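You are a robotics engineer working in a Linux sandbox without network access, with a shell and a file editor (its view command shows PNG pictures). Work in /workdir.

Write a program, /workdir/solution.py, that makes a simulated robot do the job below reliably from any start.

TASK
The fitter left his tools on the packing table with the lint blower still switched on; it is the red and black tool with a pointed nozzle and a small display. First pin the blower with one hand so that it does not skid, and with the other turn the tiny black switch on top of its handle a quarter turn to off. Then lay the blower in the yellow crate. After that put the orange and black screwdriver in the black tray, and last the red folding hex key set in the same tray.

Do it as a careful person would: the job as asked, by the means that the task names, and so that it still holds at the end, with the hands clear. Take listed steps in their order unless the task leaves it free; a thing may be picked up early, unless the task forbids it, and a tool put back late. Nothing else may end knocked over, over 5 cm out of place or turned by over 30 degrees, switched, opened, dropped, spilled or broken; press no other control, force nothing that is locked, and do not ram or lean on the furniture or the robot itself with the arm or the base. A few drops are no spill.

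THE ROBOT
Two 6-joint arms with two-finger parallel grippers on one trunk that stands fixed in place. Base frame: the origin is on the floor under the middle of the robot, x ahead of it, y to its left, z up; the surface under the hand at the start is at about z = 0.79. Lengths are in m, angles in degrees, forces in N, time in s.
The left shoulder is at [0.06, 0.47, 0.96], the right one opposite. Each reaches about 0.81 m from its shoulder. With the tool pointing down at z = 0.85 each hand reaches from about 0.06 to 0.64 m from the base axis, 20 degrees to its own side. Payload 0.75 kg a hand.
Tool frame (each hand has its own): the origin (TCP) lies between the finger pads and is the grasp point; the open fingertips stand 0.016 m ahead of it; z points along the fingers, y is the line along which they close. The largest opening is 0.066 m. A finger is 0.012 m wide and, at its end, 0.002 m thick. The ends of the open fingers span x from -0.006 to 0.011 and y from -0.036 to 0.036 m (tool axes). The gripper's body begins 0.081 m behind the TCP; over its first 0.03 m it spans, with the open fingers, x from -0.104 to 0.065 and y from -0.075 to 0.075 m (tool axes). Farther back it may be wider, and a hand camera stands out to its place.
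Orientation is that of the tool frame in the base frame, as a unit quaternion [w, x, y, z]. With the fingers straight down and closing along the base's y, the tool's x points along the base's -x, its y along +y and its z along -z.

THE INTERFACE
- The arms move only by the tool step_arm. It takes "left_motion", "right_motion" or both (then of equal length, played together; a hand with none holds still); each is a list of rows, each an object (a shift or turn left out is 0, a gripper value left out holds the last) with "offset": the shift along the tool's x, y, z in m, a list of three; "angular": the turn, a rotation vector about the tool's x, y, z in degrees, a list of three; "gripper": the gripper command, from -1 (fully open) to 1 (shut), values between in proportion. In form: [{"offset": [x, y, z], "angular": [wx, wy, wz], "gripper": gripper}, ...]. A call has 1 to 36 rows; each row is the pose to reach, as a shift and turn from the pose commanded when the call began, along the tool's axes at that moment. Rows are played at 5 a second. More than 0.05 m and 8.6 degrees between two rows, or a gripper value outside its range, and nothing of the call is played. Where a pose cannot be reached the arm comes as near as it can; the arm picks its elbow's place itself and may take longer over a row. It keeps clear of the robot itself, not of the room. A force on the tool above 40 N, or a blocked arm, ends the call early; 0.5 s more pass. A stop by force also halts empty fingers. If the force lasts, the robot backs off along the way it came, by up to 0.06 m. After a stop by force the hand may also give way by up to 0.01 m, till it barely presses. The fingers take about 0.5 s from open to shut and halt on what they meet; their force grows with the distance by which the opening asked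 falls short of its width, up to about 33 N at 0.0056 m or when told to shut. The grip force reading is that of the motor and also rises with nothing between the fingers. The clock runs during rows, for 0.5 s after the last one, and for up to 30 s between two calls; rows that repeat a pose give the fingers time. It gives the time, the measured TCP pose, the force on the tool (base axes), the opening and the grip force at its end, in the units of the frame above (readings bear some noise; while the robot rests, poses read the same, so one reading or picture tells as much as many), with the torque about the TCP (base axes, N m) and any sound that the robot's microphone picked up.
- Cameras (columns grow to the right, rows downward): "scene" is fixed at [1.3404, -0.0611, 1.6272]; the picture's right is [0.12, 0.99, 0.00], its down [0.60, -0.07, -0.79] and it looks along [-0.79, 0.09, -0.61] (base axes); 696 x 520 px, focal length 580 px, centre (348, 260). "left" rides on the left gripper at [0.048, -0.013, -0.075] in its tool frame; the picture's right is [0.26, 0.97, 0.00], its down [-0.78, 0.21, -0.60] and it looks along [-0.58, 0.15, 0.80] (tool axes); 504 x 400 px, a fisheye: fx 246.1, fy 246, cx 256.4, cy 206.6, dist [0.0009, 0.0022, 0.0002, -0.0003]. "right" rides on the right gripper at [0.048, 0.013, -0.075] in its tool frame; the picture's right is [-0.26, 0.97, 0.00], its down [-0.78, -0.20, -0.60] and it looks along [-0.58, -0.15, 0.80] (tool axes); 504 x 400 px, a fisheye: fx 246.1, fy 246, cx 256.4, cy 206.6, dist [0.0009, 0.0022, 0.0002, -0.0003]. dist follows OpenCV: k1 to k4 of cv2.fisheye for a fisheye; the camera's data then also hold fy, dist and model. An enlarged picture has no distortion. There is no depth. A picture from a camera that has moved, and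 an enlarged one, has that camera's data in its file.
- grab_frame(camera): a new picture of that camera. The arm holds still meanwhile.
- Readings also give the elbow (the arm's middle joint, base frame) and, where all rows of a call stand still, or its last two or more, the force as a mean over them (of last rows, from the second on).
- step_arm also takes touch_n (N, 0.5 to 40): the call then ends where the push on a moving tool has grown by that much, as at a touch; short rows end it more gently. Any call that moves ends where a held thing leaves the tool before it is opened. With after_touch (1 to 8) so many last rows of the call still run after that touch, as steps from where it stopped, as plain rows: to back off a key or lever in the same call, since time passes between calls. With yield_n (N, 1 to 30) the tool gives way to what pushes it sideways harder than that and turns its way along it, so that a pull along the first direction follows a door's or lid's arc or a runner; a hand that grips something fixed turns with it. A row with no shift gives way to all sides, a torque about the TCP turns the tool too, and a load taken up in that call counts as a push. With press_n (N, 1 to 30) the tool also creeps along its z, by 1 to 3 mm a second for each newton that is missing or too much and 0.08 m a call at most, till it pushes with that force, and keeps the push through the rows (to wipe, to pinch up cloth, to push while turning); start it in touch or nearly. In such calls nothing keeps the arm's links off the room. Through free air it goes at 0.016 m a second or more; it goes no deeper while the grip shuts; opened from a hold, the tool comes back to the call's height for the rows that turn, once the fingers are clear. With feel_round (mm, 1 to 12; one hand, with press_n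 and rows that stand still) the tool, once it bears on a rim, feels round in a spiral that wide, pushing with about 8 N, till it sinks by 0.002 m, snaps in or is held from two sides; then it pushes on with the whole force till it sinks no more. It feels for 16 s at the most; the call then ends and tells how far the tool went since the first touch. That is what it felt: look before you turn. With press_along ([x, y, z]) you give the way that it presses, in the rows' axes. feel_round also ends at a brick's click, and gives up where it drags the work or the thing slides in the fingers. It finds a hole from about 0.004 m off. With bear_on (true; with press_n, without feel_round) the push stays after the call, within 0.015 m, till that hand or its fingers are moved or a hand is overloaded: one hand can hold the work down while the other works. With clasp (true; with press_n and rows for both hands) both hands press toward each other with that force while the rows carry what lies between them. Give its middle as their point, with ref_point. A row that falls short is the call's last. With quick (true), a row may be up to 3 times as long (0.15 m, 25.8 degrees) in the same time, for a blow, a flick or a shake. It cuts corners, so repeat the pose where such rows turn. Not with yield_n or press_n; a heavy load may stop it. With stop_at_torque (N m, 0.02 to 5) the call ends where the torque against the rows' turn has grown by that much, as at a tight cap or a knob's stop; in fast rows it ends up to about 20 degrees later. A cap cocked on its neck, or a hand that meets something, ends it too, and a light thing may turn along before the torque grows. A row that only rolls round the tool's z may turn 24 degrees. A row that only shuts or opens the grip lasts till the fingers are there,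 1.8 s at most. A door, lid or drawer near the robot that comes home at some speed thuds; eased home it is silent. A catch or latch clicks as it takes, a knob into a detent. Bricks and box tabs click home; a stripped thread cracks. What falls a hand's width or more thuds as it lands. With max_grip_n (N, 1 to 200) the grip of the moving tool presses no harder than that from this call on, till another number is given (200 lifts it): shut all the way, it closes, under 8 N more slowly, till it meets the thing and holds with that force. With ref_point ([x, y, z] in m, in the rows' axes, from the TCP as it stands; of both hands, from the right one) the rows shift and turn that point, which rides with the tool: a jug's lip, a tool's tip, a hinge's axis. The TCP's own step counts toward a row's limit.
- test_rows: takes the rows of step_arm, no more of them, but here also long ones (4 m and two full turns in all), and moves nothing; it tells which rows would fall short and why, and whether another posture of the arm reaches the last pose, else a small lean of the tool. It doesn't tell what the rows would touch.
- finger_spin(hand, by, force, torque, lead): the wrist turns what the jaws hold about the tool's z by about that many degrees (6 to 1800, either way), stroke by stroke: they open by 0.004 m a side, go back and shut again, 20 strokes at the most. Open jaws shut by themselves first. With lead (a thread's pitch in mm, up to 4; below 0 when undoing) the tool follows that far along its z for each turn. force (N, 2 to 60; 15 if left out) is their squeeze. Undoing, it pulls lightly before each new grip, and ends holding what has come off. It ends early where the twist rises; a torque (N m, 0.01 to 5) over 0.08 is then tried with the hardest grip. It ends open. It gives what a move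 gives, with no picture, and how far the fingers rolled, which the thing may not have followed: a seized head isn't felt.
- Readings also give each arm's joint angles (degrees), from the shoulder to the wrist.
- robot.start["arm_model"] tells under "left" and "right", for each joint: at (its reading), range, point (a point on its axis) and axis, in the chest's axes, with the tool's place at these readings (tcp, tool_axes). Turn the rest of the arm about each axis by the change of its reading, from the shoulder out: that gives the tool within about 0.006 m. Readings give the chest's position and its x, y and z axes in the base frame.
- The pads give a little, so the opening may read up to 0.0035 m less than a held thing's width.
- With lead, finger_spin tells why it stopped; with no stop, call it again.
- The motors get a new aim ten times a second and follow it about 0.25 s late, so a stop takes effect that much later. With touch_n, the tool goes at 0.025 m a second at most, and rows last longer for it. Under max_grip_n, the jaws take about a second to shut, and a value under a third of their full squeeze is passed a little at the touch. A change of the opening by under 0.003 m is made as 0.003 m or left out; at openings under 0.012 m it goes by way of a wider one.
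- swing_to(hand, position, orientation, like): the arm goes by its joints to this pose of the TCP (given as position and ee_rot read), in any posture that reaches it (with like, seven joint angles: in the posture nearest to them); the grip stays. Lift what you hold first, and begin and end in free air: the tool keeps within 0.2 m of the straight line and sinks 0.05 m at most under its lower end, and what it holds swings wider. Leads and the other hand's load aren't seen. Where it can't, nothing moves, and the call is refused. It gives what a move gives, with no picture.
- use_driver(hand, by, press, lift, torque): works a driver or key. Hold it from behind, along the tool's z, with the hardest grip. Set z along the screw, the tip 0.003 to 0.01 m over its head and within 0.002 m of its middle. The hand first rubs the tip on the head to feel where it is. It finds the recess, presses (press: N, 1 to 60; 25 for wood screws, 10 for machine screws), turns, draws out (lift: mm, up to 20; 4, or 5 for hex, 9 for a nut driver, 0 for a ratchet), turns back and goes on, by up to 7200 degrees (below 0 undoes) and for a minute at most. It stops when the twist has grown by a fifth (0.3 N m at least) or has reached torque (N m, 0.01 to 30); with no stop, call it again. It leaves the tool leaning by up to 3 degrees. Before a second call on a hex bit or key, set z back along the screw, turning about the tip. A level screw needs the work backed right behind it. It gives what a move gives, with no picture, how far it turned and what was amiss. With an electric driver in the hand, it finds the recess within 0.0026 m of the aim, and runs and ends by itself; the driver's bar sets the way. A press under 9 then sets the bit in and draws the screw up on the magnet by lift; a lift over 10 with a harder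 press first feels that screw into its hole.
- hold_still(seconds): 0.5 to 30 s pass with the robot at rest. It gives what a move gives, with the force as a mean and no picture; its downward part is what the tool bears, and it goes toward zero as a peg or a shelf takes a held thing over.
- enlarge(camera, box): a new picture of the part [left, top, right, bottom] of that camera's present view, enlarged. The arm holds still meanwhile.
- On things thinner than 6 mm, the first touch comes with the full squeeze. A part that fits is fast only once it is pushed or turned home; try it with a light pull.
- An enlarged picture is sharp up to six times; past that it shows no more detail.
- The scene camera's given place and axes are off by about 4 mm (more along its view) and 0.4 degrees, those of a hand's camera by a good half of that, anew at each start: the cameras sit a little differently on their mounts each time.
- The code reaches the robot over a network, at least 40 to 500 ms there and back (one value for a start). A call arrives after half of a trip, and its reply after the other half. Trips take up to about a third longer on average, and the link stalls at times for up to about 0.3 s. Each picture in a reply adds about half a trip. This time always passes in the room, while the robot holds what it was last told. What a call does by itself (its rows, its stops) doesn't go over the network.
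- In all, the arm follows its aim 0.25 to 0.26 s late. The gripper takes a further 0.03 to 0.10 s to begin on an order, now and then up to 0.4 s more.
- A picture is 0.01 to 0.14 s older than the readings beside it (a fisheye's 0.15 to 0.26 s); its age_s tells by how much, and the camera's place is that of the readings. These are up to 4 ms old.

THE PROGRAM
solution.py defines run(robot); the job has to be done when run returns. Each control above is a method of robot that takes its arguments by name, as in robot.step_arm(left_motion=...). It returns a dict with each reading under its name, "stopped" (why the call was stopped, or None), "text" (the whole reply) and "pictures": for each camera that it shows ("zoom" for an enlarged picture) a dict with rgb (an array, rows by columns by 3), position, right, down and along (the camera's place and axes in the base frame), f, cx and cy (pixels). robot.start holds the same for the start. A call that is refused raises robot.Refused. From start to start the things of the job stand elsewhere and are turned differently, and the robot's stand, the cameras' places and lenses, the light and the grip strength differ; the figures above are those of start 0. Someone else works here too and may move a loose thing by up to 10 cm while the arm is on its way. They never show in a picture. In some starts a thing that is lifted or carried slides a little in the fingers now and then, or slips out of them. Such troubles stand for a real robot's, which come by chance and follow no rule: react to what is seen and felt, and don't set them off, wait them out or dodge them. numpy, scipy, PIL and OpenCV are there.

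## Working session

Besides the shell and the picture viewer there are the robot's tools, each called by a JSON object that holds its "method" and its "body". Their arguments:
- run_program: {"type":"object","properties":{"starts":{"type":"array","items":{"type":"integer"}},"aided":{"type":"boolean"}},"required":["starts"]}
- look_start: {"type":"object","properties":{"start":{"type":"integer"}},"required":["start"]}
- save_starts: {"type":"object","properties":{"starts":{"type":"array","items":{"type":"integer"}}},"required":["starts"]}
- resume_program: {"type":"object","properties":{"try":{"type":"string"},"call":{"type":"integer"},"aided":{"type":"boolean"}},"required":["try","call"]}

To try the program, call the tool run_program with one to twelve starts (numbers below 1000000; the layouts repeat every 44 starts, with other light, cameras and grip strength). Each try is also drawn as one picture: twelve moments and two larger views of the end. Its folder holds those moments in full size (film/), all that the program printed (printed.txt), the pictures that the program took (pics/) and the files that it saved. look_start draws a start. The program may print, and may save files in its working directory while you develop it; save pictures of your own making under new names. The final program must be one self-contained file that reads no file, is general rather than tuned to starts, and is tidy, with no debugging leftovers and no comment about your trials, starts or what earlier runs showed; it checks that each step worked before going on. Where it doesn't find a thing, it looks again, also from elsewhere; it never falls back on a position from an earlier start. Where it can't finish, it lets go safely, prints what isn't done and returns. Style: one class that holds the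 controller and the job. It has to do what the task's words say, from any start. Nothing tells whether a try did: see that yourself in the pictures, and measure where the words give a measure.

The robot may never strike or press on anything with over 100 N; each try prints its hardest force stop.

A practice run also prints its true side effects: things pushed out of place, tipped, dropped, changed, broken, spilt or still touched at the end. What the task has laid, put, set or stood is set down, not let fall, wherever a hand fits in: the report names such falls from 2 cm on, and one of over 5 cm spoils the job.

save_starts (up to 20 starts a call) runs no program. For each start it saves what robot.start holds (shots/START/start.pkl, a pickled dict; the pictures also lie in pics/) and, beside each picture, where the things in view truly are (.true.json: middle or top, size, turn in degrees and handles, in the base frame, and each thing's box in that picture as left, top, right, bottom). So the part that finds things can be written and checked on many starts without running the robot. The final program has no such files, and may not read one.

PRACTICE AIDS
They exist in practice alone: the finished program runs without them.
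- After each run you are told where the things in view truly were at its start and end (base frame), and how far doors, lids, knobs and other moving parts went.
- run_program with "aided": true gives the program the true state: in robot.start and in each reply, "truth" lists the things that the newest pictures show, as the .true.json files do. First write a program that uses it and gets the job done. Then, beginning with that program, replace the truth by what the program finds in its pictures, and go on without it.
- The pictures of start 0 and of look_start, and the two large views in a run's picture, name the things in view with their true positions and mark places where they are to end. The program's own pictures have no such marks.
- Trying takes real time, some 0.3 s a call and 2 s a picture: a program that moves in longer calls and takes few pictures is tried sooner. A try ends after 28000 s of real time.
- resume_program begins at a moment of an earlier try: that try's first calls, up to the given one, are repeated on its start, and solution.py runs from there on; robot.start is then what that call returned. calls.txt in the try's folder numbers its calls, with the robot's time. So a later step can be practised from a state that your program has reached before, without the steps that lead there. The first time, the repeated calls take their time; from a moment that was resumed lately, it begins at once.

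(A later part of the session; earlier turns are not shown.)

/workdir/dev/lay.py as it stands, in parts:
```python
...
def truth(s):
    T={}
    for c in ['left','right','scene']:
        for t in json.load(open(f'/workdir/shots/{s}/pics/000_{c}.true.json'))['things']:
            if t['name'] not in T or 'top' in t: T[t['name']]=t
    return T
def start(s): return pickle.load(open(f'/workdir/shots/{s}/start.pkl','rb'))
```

View /workdir/dev/m.png

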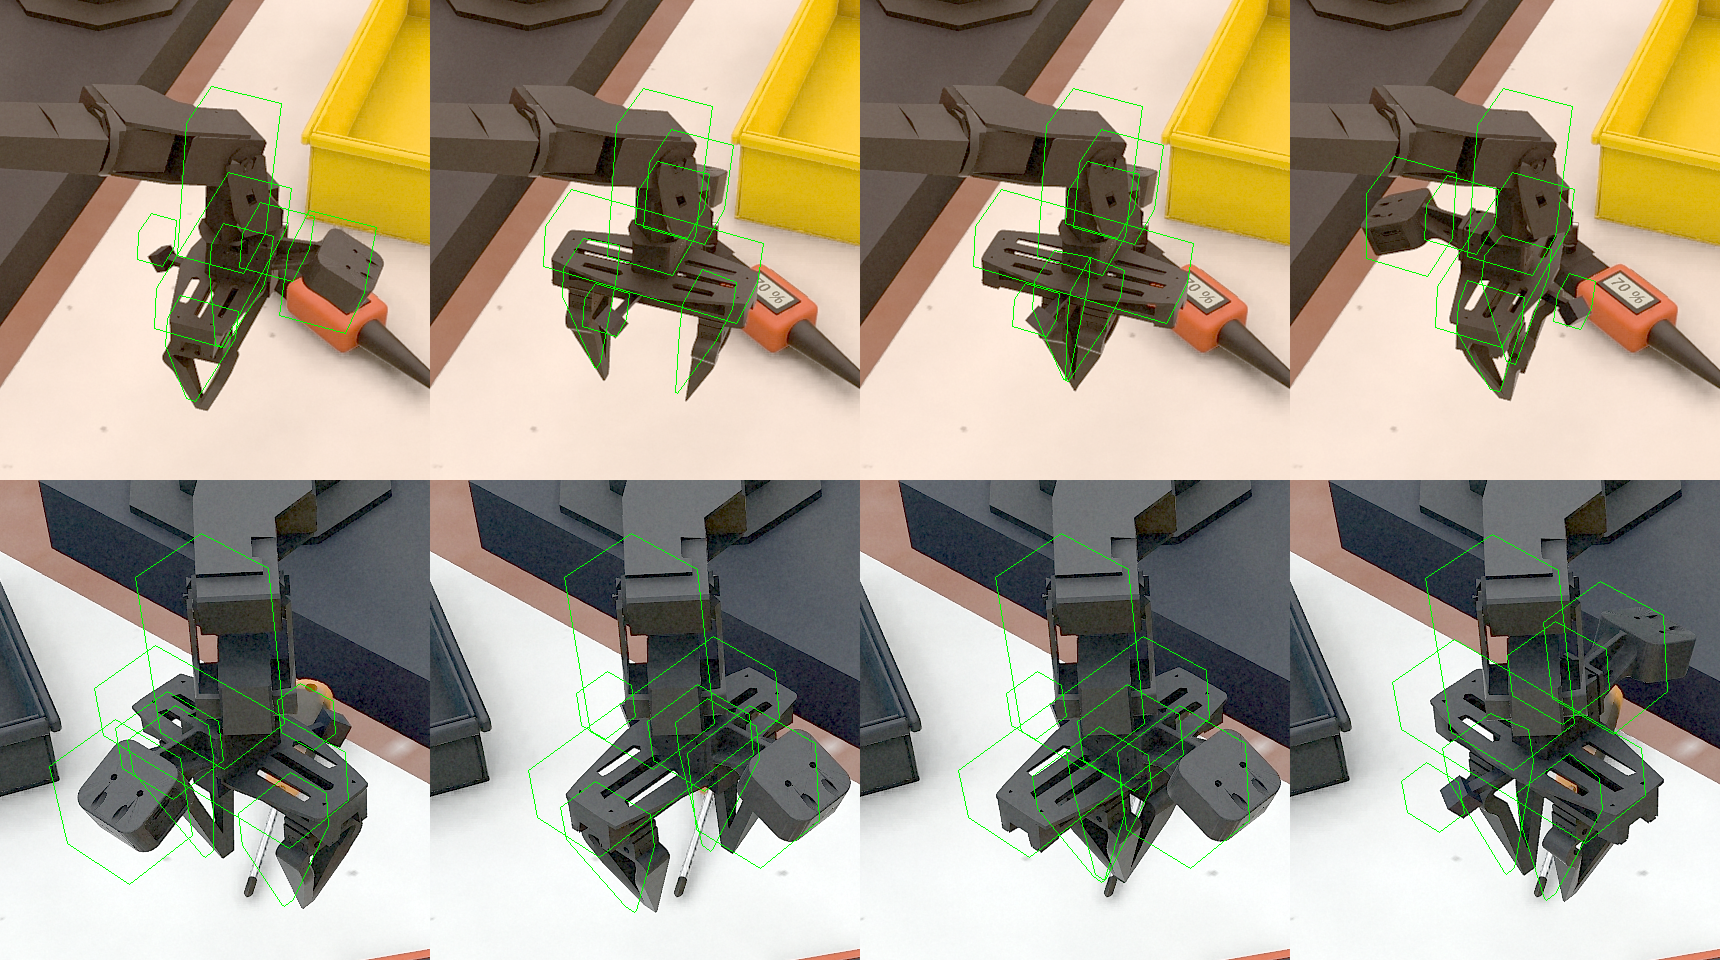

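```bash
cd /workdir; ls; ls dev runs; wc -l dev/*.py; cat dev/vis.py
```

```text
dev
pics
runs
shots
solution.py
start0
dev:
ba.py
base.py
data.py
e1.py
e2.py
e3.py
grip.py
kin.py
lag.py
lay.py
m.png
m1.png
m2.png
m_blower.png
m_crate.png
m_screwdriver.png
m_set.png
m_tray.png
mm.py
montage.py
reach.py
shapes.py
t1.py
tab.py
tips.py
tips2.py
vis.py

runs:
004_start0
005_start0
006_start0
006_start1
006_start10
006_start14
006_start16
006_start2
006_start23
006_start37
006_start4
006_start5
006_start7
006_start9
007_start1
007_start2
   57 dev/ba.py
   52 dev/base.py
   10 dev/data.py
   28 dev/e1.py
   44 dev/e2.py
   23 dev/e3.py
   14 dev/grip.py
   15 dev/kin.py
   25 dev/lag.py
    8 dev/lay.py
    8 dev/mm.py
   16 dev/montage.py
   22 dev/reach.py
   35 dev/shapes.py
   13 dev/t1.py
   15 dev/tab.py
   24 dev/tips.py
   31 dev/tips2.py
  173 dev/vis.py
  613 total
import itertools
from types import SimpleNamespace
import cv2
import numpy as np
from scipy.spatial.transform import Rotation

TABLE = 0.79
UP = np.array([0.0, 0.0, 1.0])
DARK, RED, ORANGE, YELLOW, PALE, SEEN = range(6)
MIXED = -1

def turn(vector):
    return Rotation.from_rotvec(vector, degrees=True).as_matrix()

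def heading(yaw):
    return np.array([np.cos(np.radians(yaw)), np.sin(np.radians(yaw)), 0.0])

def wrap(angle, period=360.0):
    return (angle + period / 2) % period - period / 2

def block(x0, x1, y0, y1, z0, z1, radius=0.0):
    ways = np.array([w for w in itertools.product((0, 1), repeat=3) if any(w)], float)
    ways = ways / np.linalg.norm(ways, axis=1, keepdims=True) if radius else ways[:1]
    middle = np.array([x0 + x1, y0 + y1, z0 + z1]) / 2
    half = np.array([x1 - x0, y1 - y0, z1 - z0]) / 2 - radius
    return np.vstack([middle + (half + radius * ways) * sign
                      for sign in itertools.product((-1, 1), repeat=3)])

def barrel(height, *rings):
    a = np.linspace(0, 2 * np.pi, 12, endpoint=False)
    return np.vstack([np.c_[np.full(12, x), r * np.cos(a), height + r * np.sin(a)] for x, r in rings])

def ramp(value, low, high):
    return np.clip((value - low) / (high - low), 0, 1)

def colour_maps(rgb):
    rgb = cv2.GaussianBlur(rgb.astype(np.float32), (0, 0), 0.5)
    low = rgb.min(2)
    rgb = rgb / np.median(rgb[low >= np.percentile(low, 85)], axis=0)
    hue, saturation, value = cv2.split(cv2.cvtColor(rgb, cv2.COLOR_RGB2HSV))
    hue = wrap(hue)
    vivid = ramp(saturation, 0.3, 0.55) * ramp(saturation * value, 0.08, 0.2)
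    return np.dstack([
        ramp(value, 0.55, 0.2) * (1 - vivid),
        vivid * ramp(hue, -35, -25) * ramp(hue, 21, 15),
        vivid * ramp(hue, 14, 19) * ramp(hue, 40, 34),
        vivid * ramp(hue, 34, 40) * ramp(hue, 75, 65),
        ramp(value, 0.2, 0.55) * (1 - vivid),
        np.ones_like(hue)]).astype(np.float32)

def project(view, points):
    x, y, z = np.moveaxis((points - view.position) @ view.axes.T, -1, 0)
    if view.dist is None:
        scale = 1 / np.maximum(z, 1e-3)
    else:
        off = np.maximum(np.hypot(x, y), 1e-9)
        angle = np.arctan2(off, z)
        scale = angle * np.polyval(np.r_[view.dist[::-1], 1.0], angle ** 2) / off
    return np.stack([x * scale, y * scale], -1) * view.focal + view.centre

FINGER = np.array([[0.0075, 0.0, 0.017], [-0.001, 0.0, 0.017], [0.0075, 0.002, 0.017],
                   [0.019, 0.0, -0.055], [-0.026, 0.0, -0.055], [0.019, 0.035, -0.05], [-0.022, 0.035, -0.05],
                   [0.019, 0.0, -0.09], [-0.026, 0.0, -0.09], [0.019, 0.035, -0.09], [-0.026, 0.035, -0.09]])

def make_view(picture, tool=None, width=None, shift=np.zeros(3)):
    view = SimpleNamespace(
        position=np.array(picture['position'], float),
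        axes=np.array([picture['right'], picture['down'], picture['along']], float),
        focal=np.array([picture['f'], picture.get('fy', picture['f'])]),
        centre=np.array([picture['cx'], picture['cy']]) - 0.5,
        dist=np.array(picture['dist']) if picture.get('model') == 'fisheye' else None,
        rgb=picture['rgb'], maps=colour_maps(picture['rgb']), pivot=None)
    if tool is not None:
        view.pivot = tool[0]
        view.position += tool[1] @ shift
        hidden = np.zeros(view.maps.shape[:2], np.uint8)
        for side in (-1, 1):
            corners = tool[0] + ((FINGER + [0, width / 2 + 0.001, 0]) * [1, side, 1]) @ tool[1].T
            t = np.linspace(0, 1, 9)[:, None, None, None]
            pixels = project(view, corners[:, None] * t + corners[None] * (1 - t))
            cv2.fillConvexPoly(hidden, cv2.convexHull(pixels.reshape(-1, 2).astype(np.int32)), 1)
        hidden = cv2.dilate(hidden, np.ones((13, 13), np.uint8))
        if view.dist is not None:
            rows, columns = np.indices(hidden.shape)
            hidden[np.hypot(columns - view.centre[0], rows - view.centre[1]) > 1.08 * view.focal[0]] = 1
        view.maps[hidden > 0] = 0
    return view

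def sample(image, pixels):
    pixels = pixels.astype(np.float32)
    return np.dstack([cv2.remap(np.ascontiguousarray(image[..., k:k + 3]), pixels, None, cv2.INTER_LINEAR)
                      for k in range(0, image.shape[2], 3)])

def plan_view(view, low, high, step, height):
    x, y = np.meshgrid(np.arange(low[0], high[0], step), np.arange(low[1], high[1], step))
    pixels = project(view, np.dstack([x, y, np.full_like(x, height)]))
    return SimpleNamespace(maps=sample(view.maps, pixels), pixels=pixels, low=np.array(low[:2]), step=step,
                           height=height, eye=view.position)

def flatten(plan, points):
    rays = points - plan.eye
    flat = plan.eye[:2] + rays[..., :2] * (plan.height - plan.eye[2]) / np.minimum(rays[..., 2:], -0.01)
    return (flat - plan.low) / plan.step

def posed(points, state, pivot=None):
    points = points @ turn(UP * state[2]).T + [state[0], state[1], TABLE + state[3]]
    return points if pivot is None else pivot + (points - pivot) @ turn([state[4], state[5], 0]).T

def outline(plan, parts, state, pivot, spacing):
    labels = np.full(plan.maps.shape[:2], -1, np.int16)
    placed = [posed(p[1], state, pivot) for p in parts]
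    order = sorted(range(len(parts)), key=lambda i: (parts[i][2], -np.linalg.norm(placed[i].mean(0) - plan.eye)))
    points, normals, owners = [], [], []
    for i in order:
        flat = flatten(plan, placed[i])
        hull = cv2.convexHull(flat.astype(np.float32), returnPoints=False).ravel()
        cv2.fillConvexPoly(labels, np.round(flat[hull] * 16).astype(np.int32), i, shift=4)
        if parts[i][0] == MIXED:
            continue
        after = np.roll(hull, -1)
        edges = flat[after] - flat[hull]
        lengths = np.linalg.norm(edges, axis=1) + 1e-9
        ends = np.cumsum(lengths)
        at = np.arange(0, ends[-1], spacing)
        k = np.searchsorted(ends, at)
        t = (1 - (ends[k] - at) / lengths[k])[:, None]
        points.append(parts[i][1][hull[k]] * (1 - t) + parts[i][1][after[k]] * t)
        normals.append(edges[k, ::-1] * [1, -1] / lengths[k, None])
        owners.append(np.full(len(at), i))
    points, normals, owners = np.vstack(points), np.vstack(normals), np.concatenate(owners)
    flat = flatten(plan, posed(points, state, pivot))
    colours = np.array([p[0] for p in parts] + [-2])
    inner, outer = (labels[tuple(np.clip(np.round(flat + d * normals), 0, np.array(labels.shape[::-1]) - 1).astype(int).T[::-1])]
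                    for d in (-1.5, 2.0))
    keep = (inner == owners) & (colours[outer] != colours[owners]) & (colours[outer] != MIXED)
    return points[keep], flat[keep], normals[keep], colours[owners[keep]], owners[keep]

def edge_offsets(plan, flat, normals, colours, span):
    width = 3
    steps = np.arange(-span - width, span + width + 1)
    profile = sample(plan.maps, flat[:, None] + steps[None, :, None] * normals[:, None])
    seen = profile[..., SEEN] > 0.99
    share = profile[np.arange(len(flat)), :, colours]
    kernel = np.r_[np.ones(width), 0, -np.ones(width)] / width
    windows = np.lib.stride_tricks.sliding_window_view
    fall = (windows(share, len(kernel), 1) @ kernel) * windows(seen, len(kernel), 1).all(2)
    steps = steps[width:-width]
    best = np.argmax(fall * (1 - 0.4 * np.abs(steps) / span), 1)
    near = np.maximum(fall - 0.6 * fall[np.arange(len(flat)), best, None], 0) * (np.abs(steps - steps[best, None]) <= 2)
    offsets = near @ steps / (near.sum(1) + 1e-9)
    return offsets, fall[np.arange(len(flat)), best], seen[:, span:span + 2 * width + 1].all(1)

def fit(plan, parts, state, pivot, spread, spans=(14, 10, 7, 5, 4, 3, 3)):
    state = np.r_[state, np.zeros(6 - len(state))]
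    prior = np.r_[0, 0, 0, state[3], 0, 0]
    stiffness = np.r_[0, 0, 0, 1 / np.array(spread)]
    nudge = np.array([1e-4, 1e-4, 0.05, 1e-4, 0.05, 0.05])
    for span in spans:
        points, flat, normals, colours, _ = outline(plan, parts, state, pivot, 3)
        if len(points) < 20: return state, 0.0, 0.0
        offsets, strength, seen = edge_offsets(plan, flat, normals, colours, span)
        slopes = np.stack([((flatten(plan, posed(points, state + d, pivot)) - flat) * normals).sum(1) / d.sum()
                           for d in np.diag(nudge)], 1)
        change = np.zeros(6)
        for _ in range(4):
            miss = offsets - slopes @ change
            weights = ramp(strength, 0.15, 0.5) / (1 + (miss / (0.3 * span)) ** 2) / span ** 2
            hold = np.array([50, 50, 0.05, 0, 0, 0]) ** 2
            change = np.linalg.solve((slopes.T * weights) @ slopes + np.diag(stiffness ** 2 + hold),
                                     (slopes.T * weights) @ offsets + stiffness ** 2 * (prior - state))
        state = state + change
    good = seen * ramp(strength, 0.15, 0.4) * ramp(np.abs(offsets - slopes @ change), 3, 1.5)
    return state, good.sum() / max(seen.sum(), 1), seen.mean()
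```

```bash
cd /workdir; cat dev/kin.py; cat dev/tips.py; cat dev/base.py; cat dev/data.py; cat dev/lay.py; cat dev/mm.py
```

```text
from vis import *
SH={'left':np.array([.06,.47,.96]),'right':np.array([.06,-.47,.96])}
L1,L2,L3=.3059,.3,.1997
FLANGE=np.array([[0,0,1],[0,1,0],[-1,0,0.]])
def ik(h,p,R):
    w=p-L3*R[:,2]-SH[h]; d=np.linalg.norm(w); a=np.degrees(np.arctan2(w[1],w[0]))
    bend=np.arccos(np.clip((d*d-L1*L1-L2*L2)/(2*L1*L2),-1,1))
    sh=-np.arcsin(w[2]/d)-np.arctan2(L2*np.sin(bend),L1+L2*np.cos(bend))
    F=turn(UP*a)@turn([0,np.degrees(sh+bend),0])
    e=Rotation.from_matrix(F.T@R@FLANGE.T).as_euler('XYX',degrees=True)
    return np.r_[a,np.degrees(sh),np.degrees(bend),e]
def fk(h,q):
    U=turn(UP*q[0])@turn([0,q[1],0]); F=U@turn([0,q[2],0])
    R=F@Rotation.from_euler('XYX',q[3:],degrees=True).as_matrix()@FLANGE
    return SH[h]+L1*U[:,0]+L2*F[:,0]+L3*R[:,2],R
import sys; sys.path.insert(0,'dev')
from lay import *; from base import *; from montage import *
from data import *
def corner(rgb,guess,d):
    x,y=guess; r=22
    g=rgb.max(2).astype(np.float32)[y-r:y+r,x-r:x+r]
    g=cv2.resize(cv2.GaussianBlur(g,(0,0),0.6),None,fx=4,fy=4,interpolation=cv2.INTER_CUBIC)
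    lo,hi=np.percentile(g,[3,75])
    m=(g<(lo+hi)/2).astype(np.uint8)
    n,lab,st,_=cv2.connectedComponentsWithStats(m)
    if n<2: return None
    k=1+np.argmax(st[1:,4]); yy,xx=np.nonzero(lab==k)
    sc=xx*d[0]+yy*d[1]; sel=sc>sc.max()-2
    return np.array([(xx[sel].mean()+.5)/4-.5+x-r,(yy[sel].mean()+.5)/4-.5+y-r]),m.mean(),hi
G={'left':[((175,140),(.8,-.6)),((334,179),(-.2,-1))],'right':[((174,179),(.2,-1)),((333,141),(-.8,-.6))]}
if __name__=='__main__':
  for h in G:
    A={}
    for s,tag,k,p,T,last in pics():
        if k==h:
            c=[corner(p['rgb'],*g) for g in G[h]]
            A.setdefault(s,[]).append(np.r_[c[0][0],c[1][0]])
    M=np.array([np.median(a,0) for a in A.values()])
    print(h,np.round(M,1),M.mean(0),M.std(0),[np.round(np.median(np.abs(a-np.median(a,0))),2) for a in A.values()])
import numpy as np, cv2, pickle, time
from scipy.spatial.transform import Rotation as Rot
np.set_printoptions(precision=4,suppress=True,linewidth=200)
def q2R(q): return Rot.from_quat([q[1],q[2],q[3],q[0]]).as_matrix()
def R2q(R):
    x,y,z,w=Rot.from_matrix(R).as_quat(); return [float(w),float(x),float(y),float(z)]
def Rz(d): return Rot.from_euler('z',d,degrees=True).as_matrix()
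DOWN=np.diag([-1.,1.,-1.])
def toolR(yaw,lean=0,ldir=0):
    a=np.radians(ldir)
    return Rot.from_rotvec(np.radians(lean)*np.array([np.sin(a),-np.cos(a),0])).as_matrix()@Rz(yaw)@DOWN
class B:
    def __init__(s,robot):
        s.r=robot; s.last=robot.start; s.log=[]
        s.cmd={h:s.pose(h) for h in ('left','right')}
        s.T={t['name']:t for t in robot.start.get('truth',[])}
    def pose(s,h): return np.array(s.last[h+'_position']),q2R(s.last[h+'_ee_rot'])
    def rec(s,tag,o):
        s.log.append((tag,{k:v for k,v in o.items()},{h:(c[0].copy(),c[1].copy()) for h,c in s.cmd.items()}))
    def show(s,h,tag=''):
        p,R=s.pose(h); pc,Rc=s.cmd[h]; o=s.last
        print(tag,h,'t',o['clock'],'p',p,'err mm',np.round((p-pc)*1000,1),'deg',np.round(Rot.from_matrix(R@Rc.T).as_rotvec(degrees=True),1),'F',o[h+'_force'],'T',o[h+'_wrist_torque'],'w',o[h+'_width'],o[h+'_finger_force'],'q',o[h+'_joint angles'],o['stopped'],list(o.get('pictures',{})))
    def move(s,h,p=None,R=None,g=None,step=0.04,ang=8,hold=0,tag='',**kw):
        pc,Rc=s.cmd[h]
        p=pc if p is None else np.array(p,float); R=Rc if R is None else R
        d=Rc.T@(p-pc); w=Rot.from_matrix(Rc.T@R).as_rotvec(degrees=True)
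        n=int(max(1,np.ceil(np.linalg.norm(d)/step),np.ceil(np.linalg.norm(w)/ang)))
        rows=[dict(offset=list(map(float,d*k/n)),angular=list(map(float,w*k/n))) for k in list(range(1,n+1))+[n]*hold]
        if g is not None:
            for r in rows: r['gripper']=g
        t=time.time()
        o=s.r.step_arm(**{h+'_motion':rows},**kw)
        s.last=o; s.cmd[h]=(p,R); s.rec(tag,o); s.show(h,tag+' %.1fs'%(time.time()-t))
        extra=[l for l in o['text'].split('\n') if not l.startswith(('left_','right_','clock','chest'))]
        if extra: print('   ',extra)
        return o
    def swing(s,h,p,R,tag=''):
        t=time.time()
        o=s.r.swing_to(hand=h,position=list(map(float,p)),orientation=R2q(R))
        s.last=o; s.cmd[h]=(np.array(p,float),R); s.rec(tag,o); s.show(h,tag+' swing %.1fs'%(time.time()-t))
    def grab(s,c,tag=''):
        t=time.time()
        o=s.r.grab_frame(camera=c); s.rec(tag,o); print('grab %.1fs'%(time.time()-t),o['text'][:200]); return o['pictures'][c]
    def zoom(s,c,box,tag=''):
        o=s.r.enlarge(camera=c,box=[int(b) for b in box]); s.rec(tag,o); return o['pictures']['zoom']
    def zoomat(s,p,r,tag=''):
        cam=s.r.start['pictures'].get('scene') or s.scene
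        d=np.array(p)-cam['position']; z=d@cam['along']
        u,v=cam['cx']+cam['f']*(d@cam['right'])/z, cam['cy']+cam['f']*(d@cam['down'])/z
        u=np.clip(u,r,696-r); v=np.clip(v,r*.75,520-r*.75)
        return s.zoom('scene',[u-r,v-r*.75,u+r,v+r*.75],tag)
    def save(s): pickle.dump(s.log,open('log.pkl','wb'))
import pickle,glob,numpy as np
def pics(pattern='/workdir/runs/006_start*/log.pkl'):
    for f in sorted(glob.glob(pattern)):
        s=int(f.split('start')[1].split('/')[0]); T={}
        for tag,o,c in (L:=pickle.load(open(f,'rb'))):
            if 'left_position' in o: last=o
            for t in o.get('truth',[]):
                if 'top' in t or t['name'] not in ('steamed yarn crate','condensate tray'): T[t['name']]=t
            for k,p in o['pictures'].items():
                yield s,tag,k,p,dict(T),last
import json,pickle,numpy as np
def truth(s):
    T={}
    for c in ['left','right','scene']:
        for t in json.load(open(f'/workdir/shots/{s}/pics/000_{c}.true.json'))['things']:
            if t['name'] not in T or 'top' in t: T[t['name']]=t
    return T
def start(s): return pickle.load(open(f'/workdir/shots/{s}/start.pkl','rb'))
import sys,cv2
sys.path.insert(0,'/workdir/dev')
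from montage import mont
cols=int(sys.argv[2])
ims=[]
for f in sys.argv[3:]:
    im=cv2.imread(f); cv2.putText(im,f.split('/')[-1][:-4],(5,20),0,.6,(0,255,0),1); ims.append(im)
cv2.imwrite(sys.argv[1],mont(ims,cols))
```

```bash
cd /workdir; cat dev/shapes.py; cat dev/t1.py; cat dev/grip.py; cat dev/montage.py; cat dev/tips2.py; cat shots/0/pics/000_scene.true.json; python -c "
import sys; sys.path.insert(0,'dev')
from lay import *
s=start(0); print(s.keys()); print(s['arm_model']['left'])"
```

```text
from vis import *
def blower(q):
    q=np.array(q)/1000
    hx0,hy,hz,hr, bx0,bx1,by,bz,br, n1,nr0,nr1,nz, dx0,dx1,dy,dz, px0,px1,py, tl,tw,tz, vx0,vx1,vy,vz0,vz1=q
    sx=-.0825
    tab=block(-tl,tl,-tw,tw,hz,tz)@turn(UP*45).T+[sx,0,0]
    return [(DARK,block(hx0,bx0+.005,-hy,hy,0,hz,hr),0),(RED,block(bx0,bx1,-by,by,0,bz,br),0),(DARK,barrel(nz,(bx1,nr0),(n1,nr1)),0),
            (DARK,block(dx0,dx1,-dy,dy,bz,dz),1),(PALE,block(px0,px1,-py,py,dz,dz+1e-4),2),(DARK,tab,1),
            (MIXED,block(vx0,vx1,.024,.028,.008,.024),0),(MIXED,block(vx0,vx1,-.028,-.024,.008,.024),0)]
def driver(q):
    q=np.array(q)/1000
    z,r0,x1,r1,x2,r2,x3,r3,x4,r4,x5,r5,x6,r6,x7,r7=q
    return [(ORANGE,barrel(z,(-.102,r0),(x1,r1),(x2,r2)),0),(DARK,barrel(z,(x2,r2),(x3,r3),(x4,r4)),0),(ORANGE,barrel(z,(x4,r4),(x5,r5),(x6,r6)),0)]
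def hexset(q):
    q=np.array(q)/1000
    L,y1,y0,z,r,kx0,kx1,kz=q
    return [(RED,block(-L,L,y0,y1,0,z,r),0),(RED,block(-L,L,-y1,-y0,0,z,r),0),(MIXED,block(kx0,kx1,-y0,y0,.004,kz),0)]
def bin_(colour):
    def f(q):
        L,W,H,t,l,w=np.array(q)/1000
        return [(colour,block(-L,L,-W,W,H-t,H),1),(colour,block(-l,l,-w,w,0,H-t),0)]
    return f
SHAPES={'lint blower':(blower,[-120,18,30,7, -37,41,25,32,6, 122.5,12.5,5,16, -24,30,15,34, -19,25,11, 9,4,50, -28,22,28,8,22]),
'cross screwdriver':(driver,[15.5,10,-96,15,-84,16,-60,16,-25,12,-8,14,-2,10,0,0]),
'hex key set':(hexset,[52.5,16.5,12.5,28,1.5,-48,48,24]),
'steamed yarn crate':(bin_(YELLOW),[208,138,100,6,198,128]),'condensate tray':(bin_(DARK),[133,98,60,6,123,88])}
def overlay(view,plan,parts,state,pivot):
    im=sample(view.rgb,plan.pixels)[:,:,::-1].copy()
    im[plan.maps[...,SEEN]<.5]//=2
    im[plan.maps[...,SEEN]<.5]+=np.uint8([60,0,0])
    pts,flat,nr,col,lab=outline(plan,parts,np.r_[state,np.zeros(6-len(state))],pivot,3)
    for f in np.round(flat).astype(int):
        if 0<=f[0]<im.shape[1] and 0<=f[1]<im.shape[0]: im[f[1],f[0]]=(0,255,0)
    return im
def q2R(q): return Rotation.from_quat([q[1],q[2],q[3],q[0]]).as_matrix()
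from shapes import *; from data import *; from montage import *
import time
ims=[]
for s,tag,k,p,T,last in pics():
    if tag=='scene lint blower':
        t=T['lint blower']; v=make_view(p); c=np.array(t['centre'])
        pl=plan_view(v,c-.15,c+.15,.0008,TABLE+.016)
        parts=[(MIXED if a==5 else a,b,c_) for a,b,c_ in blower(Q0)]
        t0=time.time()
        st,q,cov=fit(pl,parts,[c[0],c[1],t['yaw']],None,(.0005,1,1))
        print(s,np.round((st[:2]-c[:2])*1000,1),round(st[2]-t['yaw'],1),round(q,2),round(cov,2),round(time.time()-t0,2))
        ims.append(overlay(v,pl,parts,st,None))
cv2.imwrite('m.png',mont(ims[:8],4))
from shapes import *; from data import *; from montage import *
def gripper(w):
    B=[block(-.028,.022,-.075,.075,-.118,-.081),block(-.104,-.055,-.025,.025,-.14,-.081),block(-.06,-.02,-.02,.02,-.14,-.11),block(.045,.065,0,.026,-.1,-.075),block(-.025,.025,-.025,.025,-.22,-.11)]
    F=np.array([[.0075,0,.017],[0,0,.017],[.0075,.002,.017],[0,.002,.017],[.018,0,-.055],[-.026,0,-.055],[.018,.028,-.055],[-.022,.028,-.055],[.018,0,-.081],[-.026,0,-.081],[.018,.028,-.081],[-.022,.028,-.081]])
    return B+[(F+[0,w/2,0])*[1,s,1] for s in (1,-1)]
ims=[]
for s,tag,k,p,T,last in pics('/workdir/runs/007_start*/log.pkl'):
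    if tag=='grip':
        v=make_view(p); im=(255*(p['rgb'][:,:,::-1]/255.)**.5).astype(np.uint8)
        P,R=np.array(last['right_position']),q2R(last['right_ee_rot'])
        for b in gripper(last['right_width']):
            px=project(v,P+b@R.T); cv2.polylines(im,[cv2.convexHull(px.astype(np.int32))],True,(0,255,0),1)
        ims.append(im[20:500,130:560])
cv2.imwrite('m.png',mont(ims,4))
import sys,pickle,numpy as np,cv2
def mont(ims,cols):
    h=max(i.shape[0] for i in ims); w=max(i.shape[1] for i in ims)
    rows=(len(ims)+cols-1)//cols
    M=np.zeros((rows*h,cols*w,3),np.uint8)
    for k,i in enumerate(ims):
        M[k//cols*h:k//cols*h+i.shape[0],k%cols*w:k%cols*w+i.shape[1]]=i
    return M
if __name__=='__main__':
    ims=[]
    for s in sys.argv[2:]:
        d=pickle.load(open(f'shots/{s}/start.pkl','rb'))
        im=d['pictures']['scene']['rgb'][:,:,::-1].copy()
        cv2.putText(im,s,(5,25),0,1,(0,255,0),2)
        ims.append(im)
    cv2.imwrite(sys.argv[1],mont(ims,3))
from tips import *
from scipy.optimize import least_squares
def ray(p,uv):
    x,y=(uv[0]-p['cx'])/p['f'],(uv[1]-p['cy'])/p['fy']; t=np.hypot(x,y)
    th=t/(1+0.0009*t**2+0.0022*t**4)
    return np.array([np.sin(th)*x/t,np.sin(th)*y/t,np.cos(th)])@np.array([p['right'],p['down'],p['along']])
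G={'left':[((182,137),(.8,-.6)),((333,175),(-.2,-1))],'right':[((177,175),(.2,-1)),((332,138),(-.8,-.6))]}
res={}
for h in G:
    for i in (0,1):
        A=[];R_=[];C=[]
        for s in range(60):
            d=start(s); p=d['pictures'][h]; R=q2R(np.array(d[h+'_ee_rot']))
            c=corner(p['rgb'],*G[h][i])
            if c and c[2]>100 and 0.08<c[1]<0.3 and np.abs(c[0]-G[h][i][0]).max()<14:
                A.append(c[0]); R_.append(R.T@ray(p,c[0])); C.append(R.T@(p['position']-d[h+'_position']))
        print(h,i,len(A),np.mean(A,0),np.std(A,0),np.mean(R_,0))
        res[h,i]=(np.mean(C,0),np.mean(R_,0))
for mode in (0,1):
  for i in (0,1):
    def f(X):
        o=[]
        for h in G:
            c,r=res[h,i]
            if mode: c=np.array([.0476,-.0128 if h=='left' else .0128,-.0747])
            o+=list(np.cross(X-c,r))
        return o
    r=least_squares(f,[0,0,0]); print(mode,i,r.x,np.abs(r.fun).max())
for k,(c,r) in res.items():
    cs=np.array([.0476,-.0128 if k[0]=='left' else .0128,-.0747])
    print(k,c+r*(0.016-c[2])/r[2],cs+r*(0.016-cs[2])/r[2])
{"time_s": 0.0, "things": [{"name": "lint blower", "centre": [0.411, 0.072, 0.807], "size": [0.245, 0.056, 0.034], "yaw": -46.0, "tilt": 0, "foot_top_z": [0.79, 0.824], "handles": [[0.357, 0.128, 0.805]], "box": [317, 263, 396, 329]}, {"name": "lint blower switch", "centre": [0.354, 0.131, 0.835], "handles": [[0.354, 0.131, 0.84]], "moves": "turns", "axis": [0.0, 0.0, -1.0], "pivot": [0.354, 0.131, 0.82], "now": 90.0, "shut_open": [0.0, 90.0], "box": [377, 259, 384, 273]}, {"name": "steamed yarn crate", "top": [0.491, 0.564, 0.794], "size": [0.384, 0.244], "yaw": -160.0}, {"name": "cross screwdriver", "centre": [0.264, -0.153, 0.805], "size": [0.204, 0.034, 0.031], "yaw": -117.0, "tilt": 0, "foot_top_z": [0.79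, 0.821], "handles": [[0.29, -0.103, 0.805]], "box": [214, 255, 294, 278]}, {"name": "condensate tray", "top": [0.573, -0.315, 0.794], "size": [0.234, 0.164], "yaw": -72.0}, {"name": "hex key set", "centre": [0.599, -0.054, 0.804], "size": [0.105, 0.036, 0.028], "yaw": -30.0, "tilt": 0, "foot_top_z": [0.79, 0.818], "box": [282, 342, 324, 395]}, {"name": "wax ring", "centre": [0.65, 0.109, 0.798], "size": [0.039, 0.039, 0.016], "yaw": -90.0, "tilt": 0, "foot_top_z": [0.79, 0.806], "box": [383, 372, 405, 394]}]}dict_keys(['stopped', 'text', 'clock', 'left_position', 'left_ee_rot', 'left_force', 'left_wrist_torque', 'left_width', 'left_finger_force', 'left_joint angles', 'left_elbow', 'right_position', 'right_ee_rot', 'right_force', 'right_wrist_torque', 'right_width', 'right_finger_force', 'right_joint angles', 'right_elbow', 'chest position', 'chest axes', 'pictures', 'arm_model'])
{'at': [50.58, 10.18, 0.0, 75.83, 0.07, 94.79, 50.6], 'range': [[-175.0, 175.0], [-104.0, 70.0], [0.0, 0.0], [2.0, 178.0], [-175.0, 175.0], [-105.0, 126.0], [-175.0, 175.0]], 'point': [[0.06, 0.47, -0.048], [0.06, 0.47, 0.0], [0.06, 0.47, 0.0], [0.1309, 0.3838, 0.2848], [0.2576, 0.2297, 0.2987], [0.3209, 0.1526, 0.3056], [0.3199, 0.1536, 0.2009]], 'axis': [[0.0, 0.0, -1.0], [0.7725, 0.635, 0.0], [0.0, 0.0, 0.0], [0.7725, 0.635, 0.0], [-0.6335, 0.7706, -0.0696], [0.7726, 0.635, -0.0012], [0.0097, -0.01, 0.9999]], 'slides': [False, False, False, False, False, False, False], 'tcp': [0.319, 0.1546, 0.1059], 'tool_axes': [[-1.0, -0.0011, 0.0089], [-0.001, 1.0, 0.01], [-0.0089, 0.01, -0.9999]]}
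```

View /workdir/start0/pics/000_scene.png

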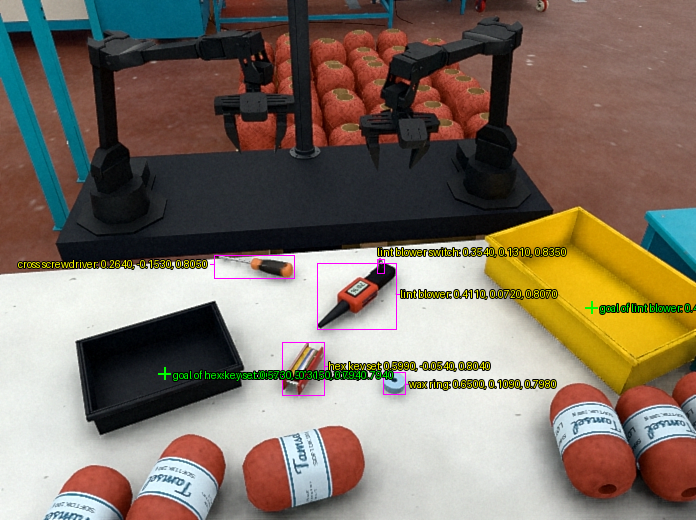

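```bash
cd /workdir; python -c "
import sys; sys.path.insert(0,'dev')
from lay import *
for s in range(44):
    T=truth(s); o=[]
    for n in ['lint blower','cross screwdriver','hex key set','wax ring','steamed yarn crate','condensate tray']:
        t=T.get(n)
        if t: 
            c=t.get('centre') or t['top']; o.append('%4d %4d %4d'%(c[0]*1000,c[1]*1000,t['yaw']))
        else: o.append('      -       ')
    print('%2d'%s,' |'.join(o))
"; cat runs/006_start1/calls.txt | head -8; ls runs/006_start1
```

```text
 0  411   72  -46 | 264 -153 -117 | 599  -54  -30 | 650  109  -90 | 491  564 -160 | 573 -315  -72
 1  464   63  -31 | 343 -519  103 | 685 -243 -138 |      -        | 515  399  -88 | 511 -538  -89
 2  468  -15  -34 | 300 -221   31 | 580 -177  135 |      -        | 495  423  170 | 405 -510   63
 3  450  -79  -23 | 330 -533 -117 | 603 -307   29 |      -        | 521  268  -55 | 584 -572  -30
 4  419  -25 -103 | 316 -302  -54 | 485 -312   31 |      -        | 450  311 -174 | 463 -530 -173
 5  433   68 -141 | 324 -294 -126 | 632  -78   57 |      -        | 435  529  -57 | 591 -357   19
 6  431 -232  -86 | 275 -340  118 | 573 -296   65 |      -        | 447  300  -37 | 526 -561   -4
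 7  412  -29  -54 | 309 -400   92 | 573 -252  165 |      -        | 495  400  151 | 579 -542   46
 8  428 -241  -82 | 306 -539  113 | 623 -281 -114 |      -        | 469  281  148 | 527 -575  -89
 9  513   71  -94 | 364 -103  -86 | 675 -184 -162 |      -        | 403  515  -89 | 493 -448 -174
10  426  173  -27 | 366  -97   87 | 445  -92   63 | 650  110  -90 | 443  584  112 | 599 -330  -27
11  509 -157 -116 | 279 -517 -106 | 661 -228  160 |      -        | 381  302   80 | 593 -466   69
12  523 -142  -83 | 327 -420   65 | 649 -372   11 |      -        | 466  302   60 | 635 -604  171
13  505 -118 -103 | 367 -326 -173 | 579 -357    1 |      -        | 448  282 -136 | 520 -594   46
14  355  119 -117 | 281 -291 -115 | 515  -95  148 |      -        | 523  489  -90 | 594 -380   65
15  399 -140  -89 | 350 -556   97 | 470 -379 -163 |      -        | 485  306  -63 | 609 -662  104
16  363   50 -154 | 325 -206  -14 | 662 -169 -177 |      -        | 484  481  172 | 539 -402  -95
17  431 -217  -86 | 285 -499   93 | 569 -380   60 |      -        | 442  218  150 | 508 -614   90
18  440    6  -80 | 301 -250  -76 | 449 -187    0 |      -        | 601  372  -95 | 586 -503   21
19  404  226 -163 | 282 -230  -45 | 507   24  157 | 650  109  -90 | 467  579  -38 | 528 -137    4
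20  453 -105 -161 | 284 -570   96 | 668 -374  -59 |      -        | 540  193 -169 | 641 -574 -169
21  411    3 -120 | 316 -269  101 | 522 -188    4 |      -        | 512  429  132 | 608 -477   12
22  463  -68 -108 | 343 -418  -95 | 630 -172 -153 |      -        | 473  389  -74 | 537 -523  -73
23  377  -13 -165 | 361 -281  151 | 673 -166  -40 |      -        | 501  468  100 | 644 -463  -12
24  564   63  -78 | 394 -156   10 | 603 -127  176 |      -        | 465  440   15 | 474 -389  -80
25  374   43 -123 | 311 -401  -75 | 630 -178 -163 |      -        | 454  375 -180 | 539 -516   -4
26  426   75  -78 | 305 -127  163 | 627  -75    7 |      -        | 417  499  161 | 489 -357 -121
27  379 -167 -155 | 285 -368 -131 | 543 -268   88 |      -        | 465  293  -90 | 579 -518  141
28  369   37 -111 | 267 -242  -81 | 568  -12 -173 |      -        | 436  364  175 | 553 -348   28
29  429   -9 -100 | 312 -404  -98 | 579 -222  -92 |      -        | 454  380 -170 | 511 -507   65
30  336 -105 -130 | 314 -365 -115 | 625 -320  -38 |      -        | 554  325   78 | 624 -578  -15
31  400   11 -108 | 362 -214   14 | 563 -168  179 |      -        | 583  400   79 | 566 -499 -106
32  367   49 -104 | 357 -228  -77 | 694 -170   42 |      -        | 525  441  115 | 569 -447  -55
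33  509  -39  -49 | 323 -230  -65 | 484 -236   72 |      -        | 441  343  158 | 644 -481   -2
34  415   51 -143 | 321 -170   71 | 545 -193 -160 |      -        | 557  462   95 | 628 -459   33
35  464    4 -105 | 404 -296   95 | 500 -191   41 |      -        | 564  441  153 | 633 -421  -48
36  429  -48  -87 | 365 -300  -91 | 567 -161   34 |      -        | 469  428   -4 | 578 -445   46
37  414  -15  -58 | 295 -430  -81 | 620 -208  104 | 612  -30  -90 | 484  457  109 | 583 -435  -27
38  488  -43  -45 | 366 -232  -26 | 666 -219 -151 |      -        | 446  320 -150 | 648 -540 -174
39  431  -67 -156 | 338 -294  146 | 669 -149  -44 |      -        | 454  416  -51 | 629 -435  -80
40  441 -163  -91 | 293 -437   10 | 553 -356  -50 | 650 -196  -90 | 412  269  -42 | 535 -662  147
41  484 -152  -27 | 352 -356  105 | 573 -353  -74 |      -        | 435  303 -125 | 408 -649 -159
42  439  146 -116 | 269  -87 -117 | 604   31   92 |      -        | 487  538   -3 | 533 -222  -96
43  396 -153  -89 | 306 -343  106 | 625 -288   -7 |      -        | 467  404  130 | 563 -564 -127
1 2.5 s step_arm
2 5.1 s step_arm
3 5.4 s grab_frame
4 5.8 s enlarge
5 6.3 s enlarge
6 6.8 s enlarge
7 7.2 s enlarge
8 7.6 s enlarge
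calls.txt
film
film.png
log.pkl
pics
printed.txt
solution.py
```

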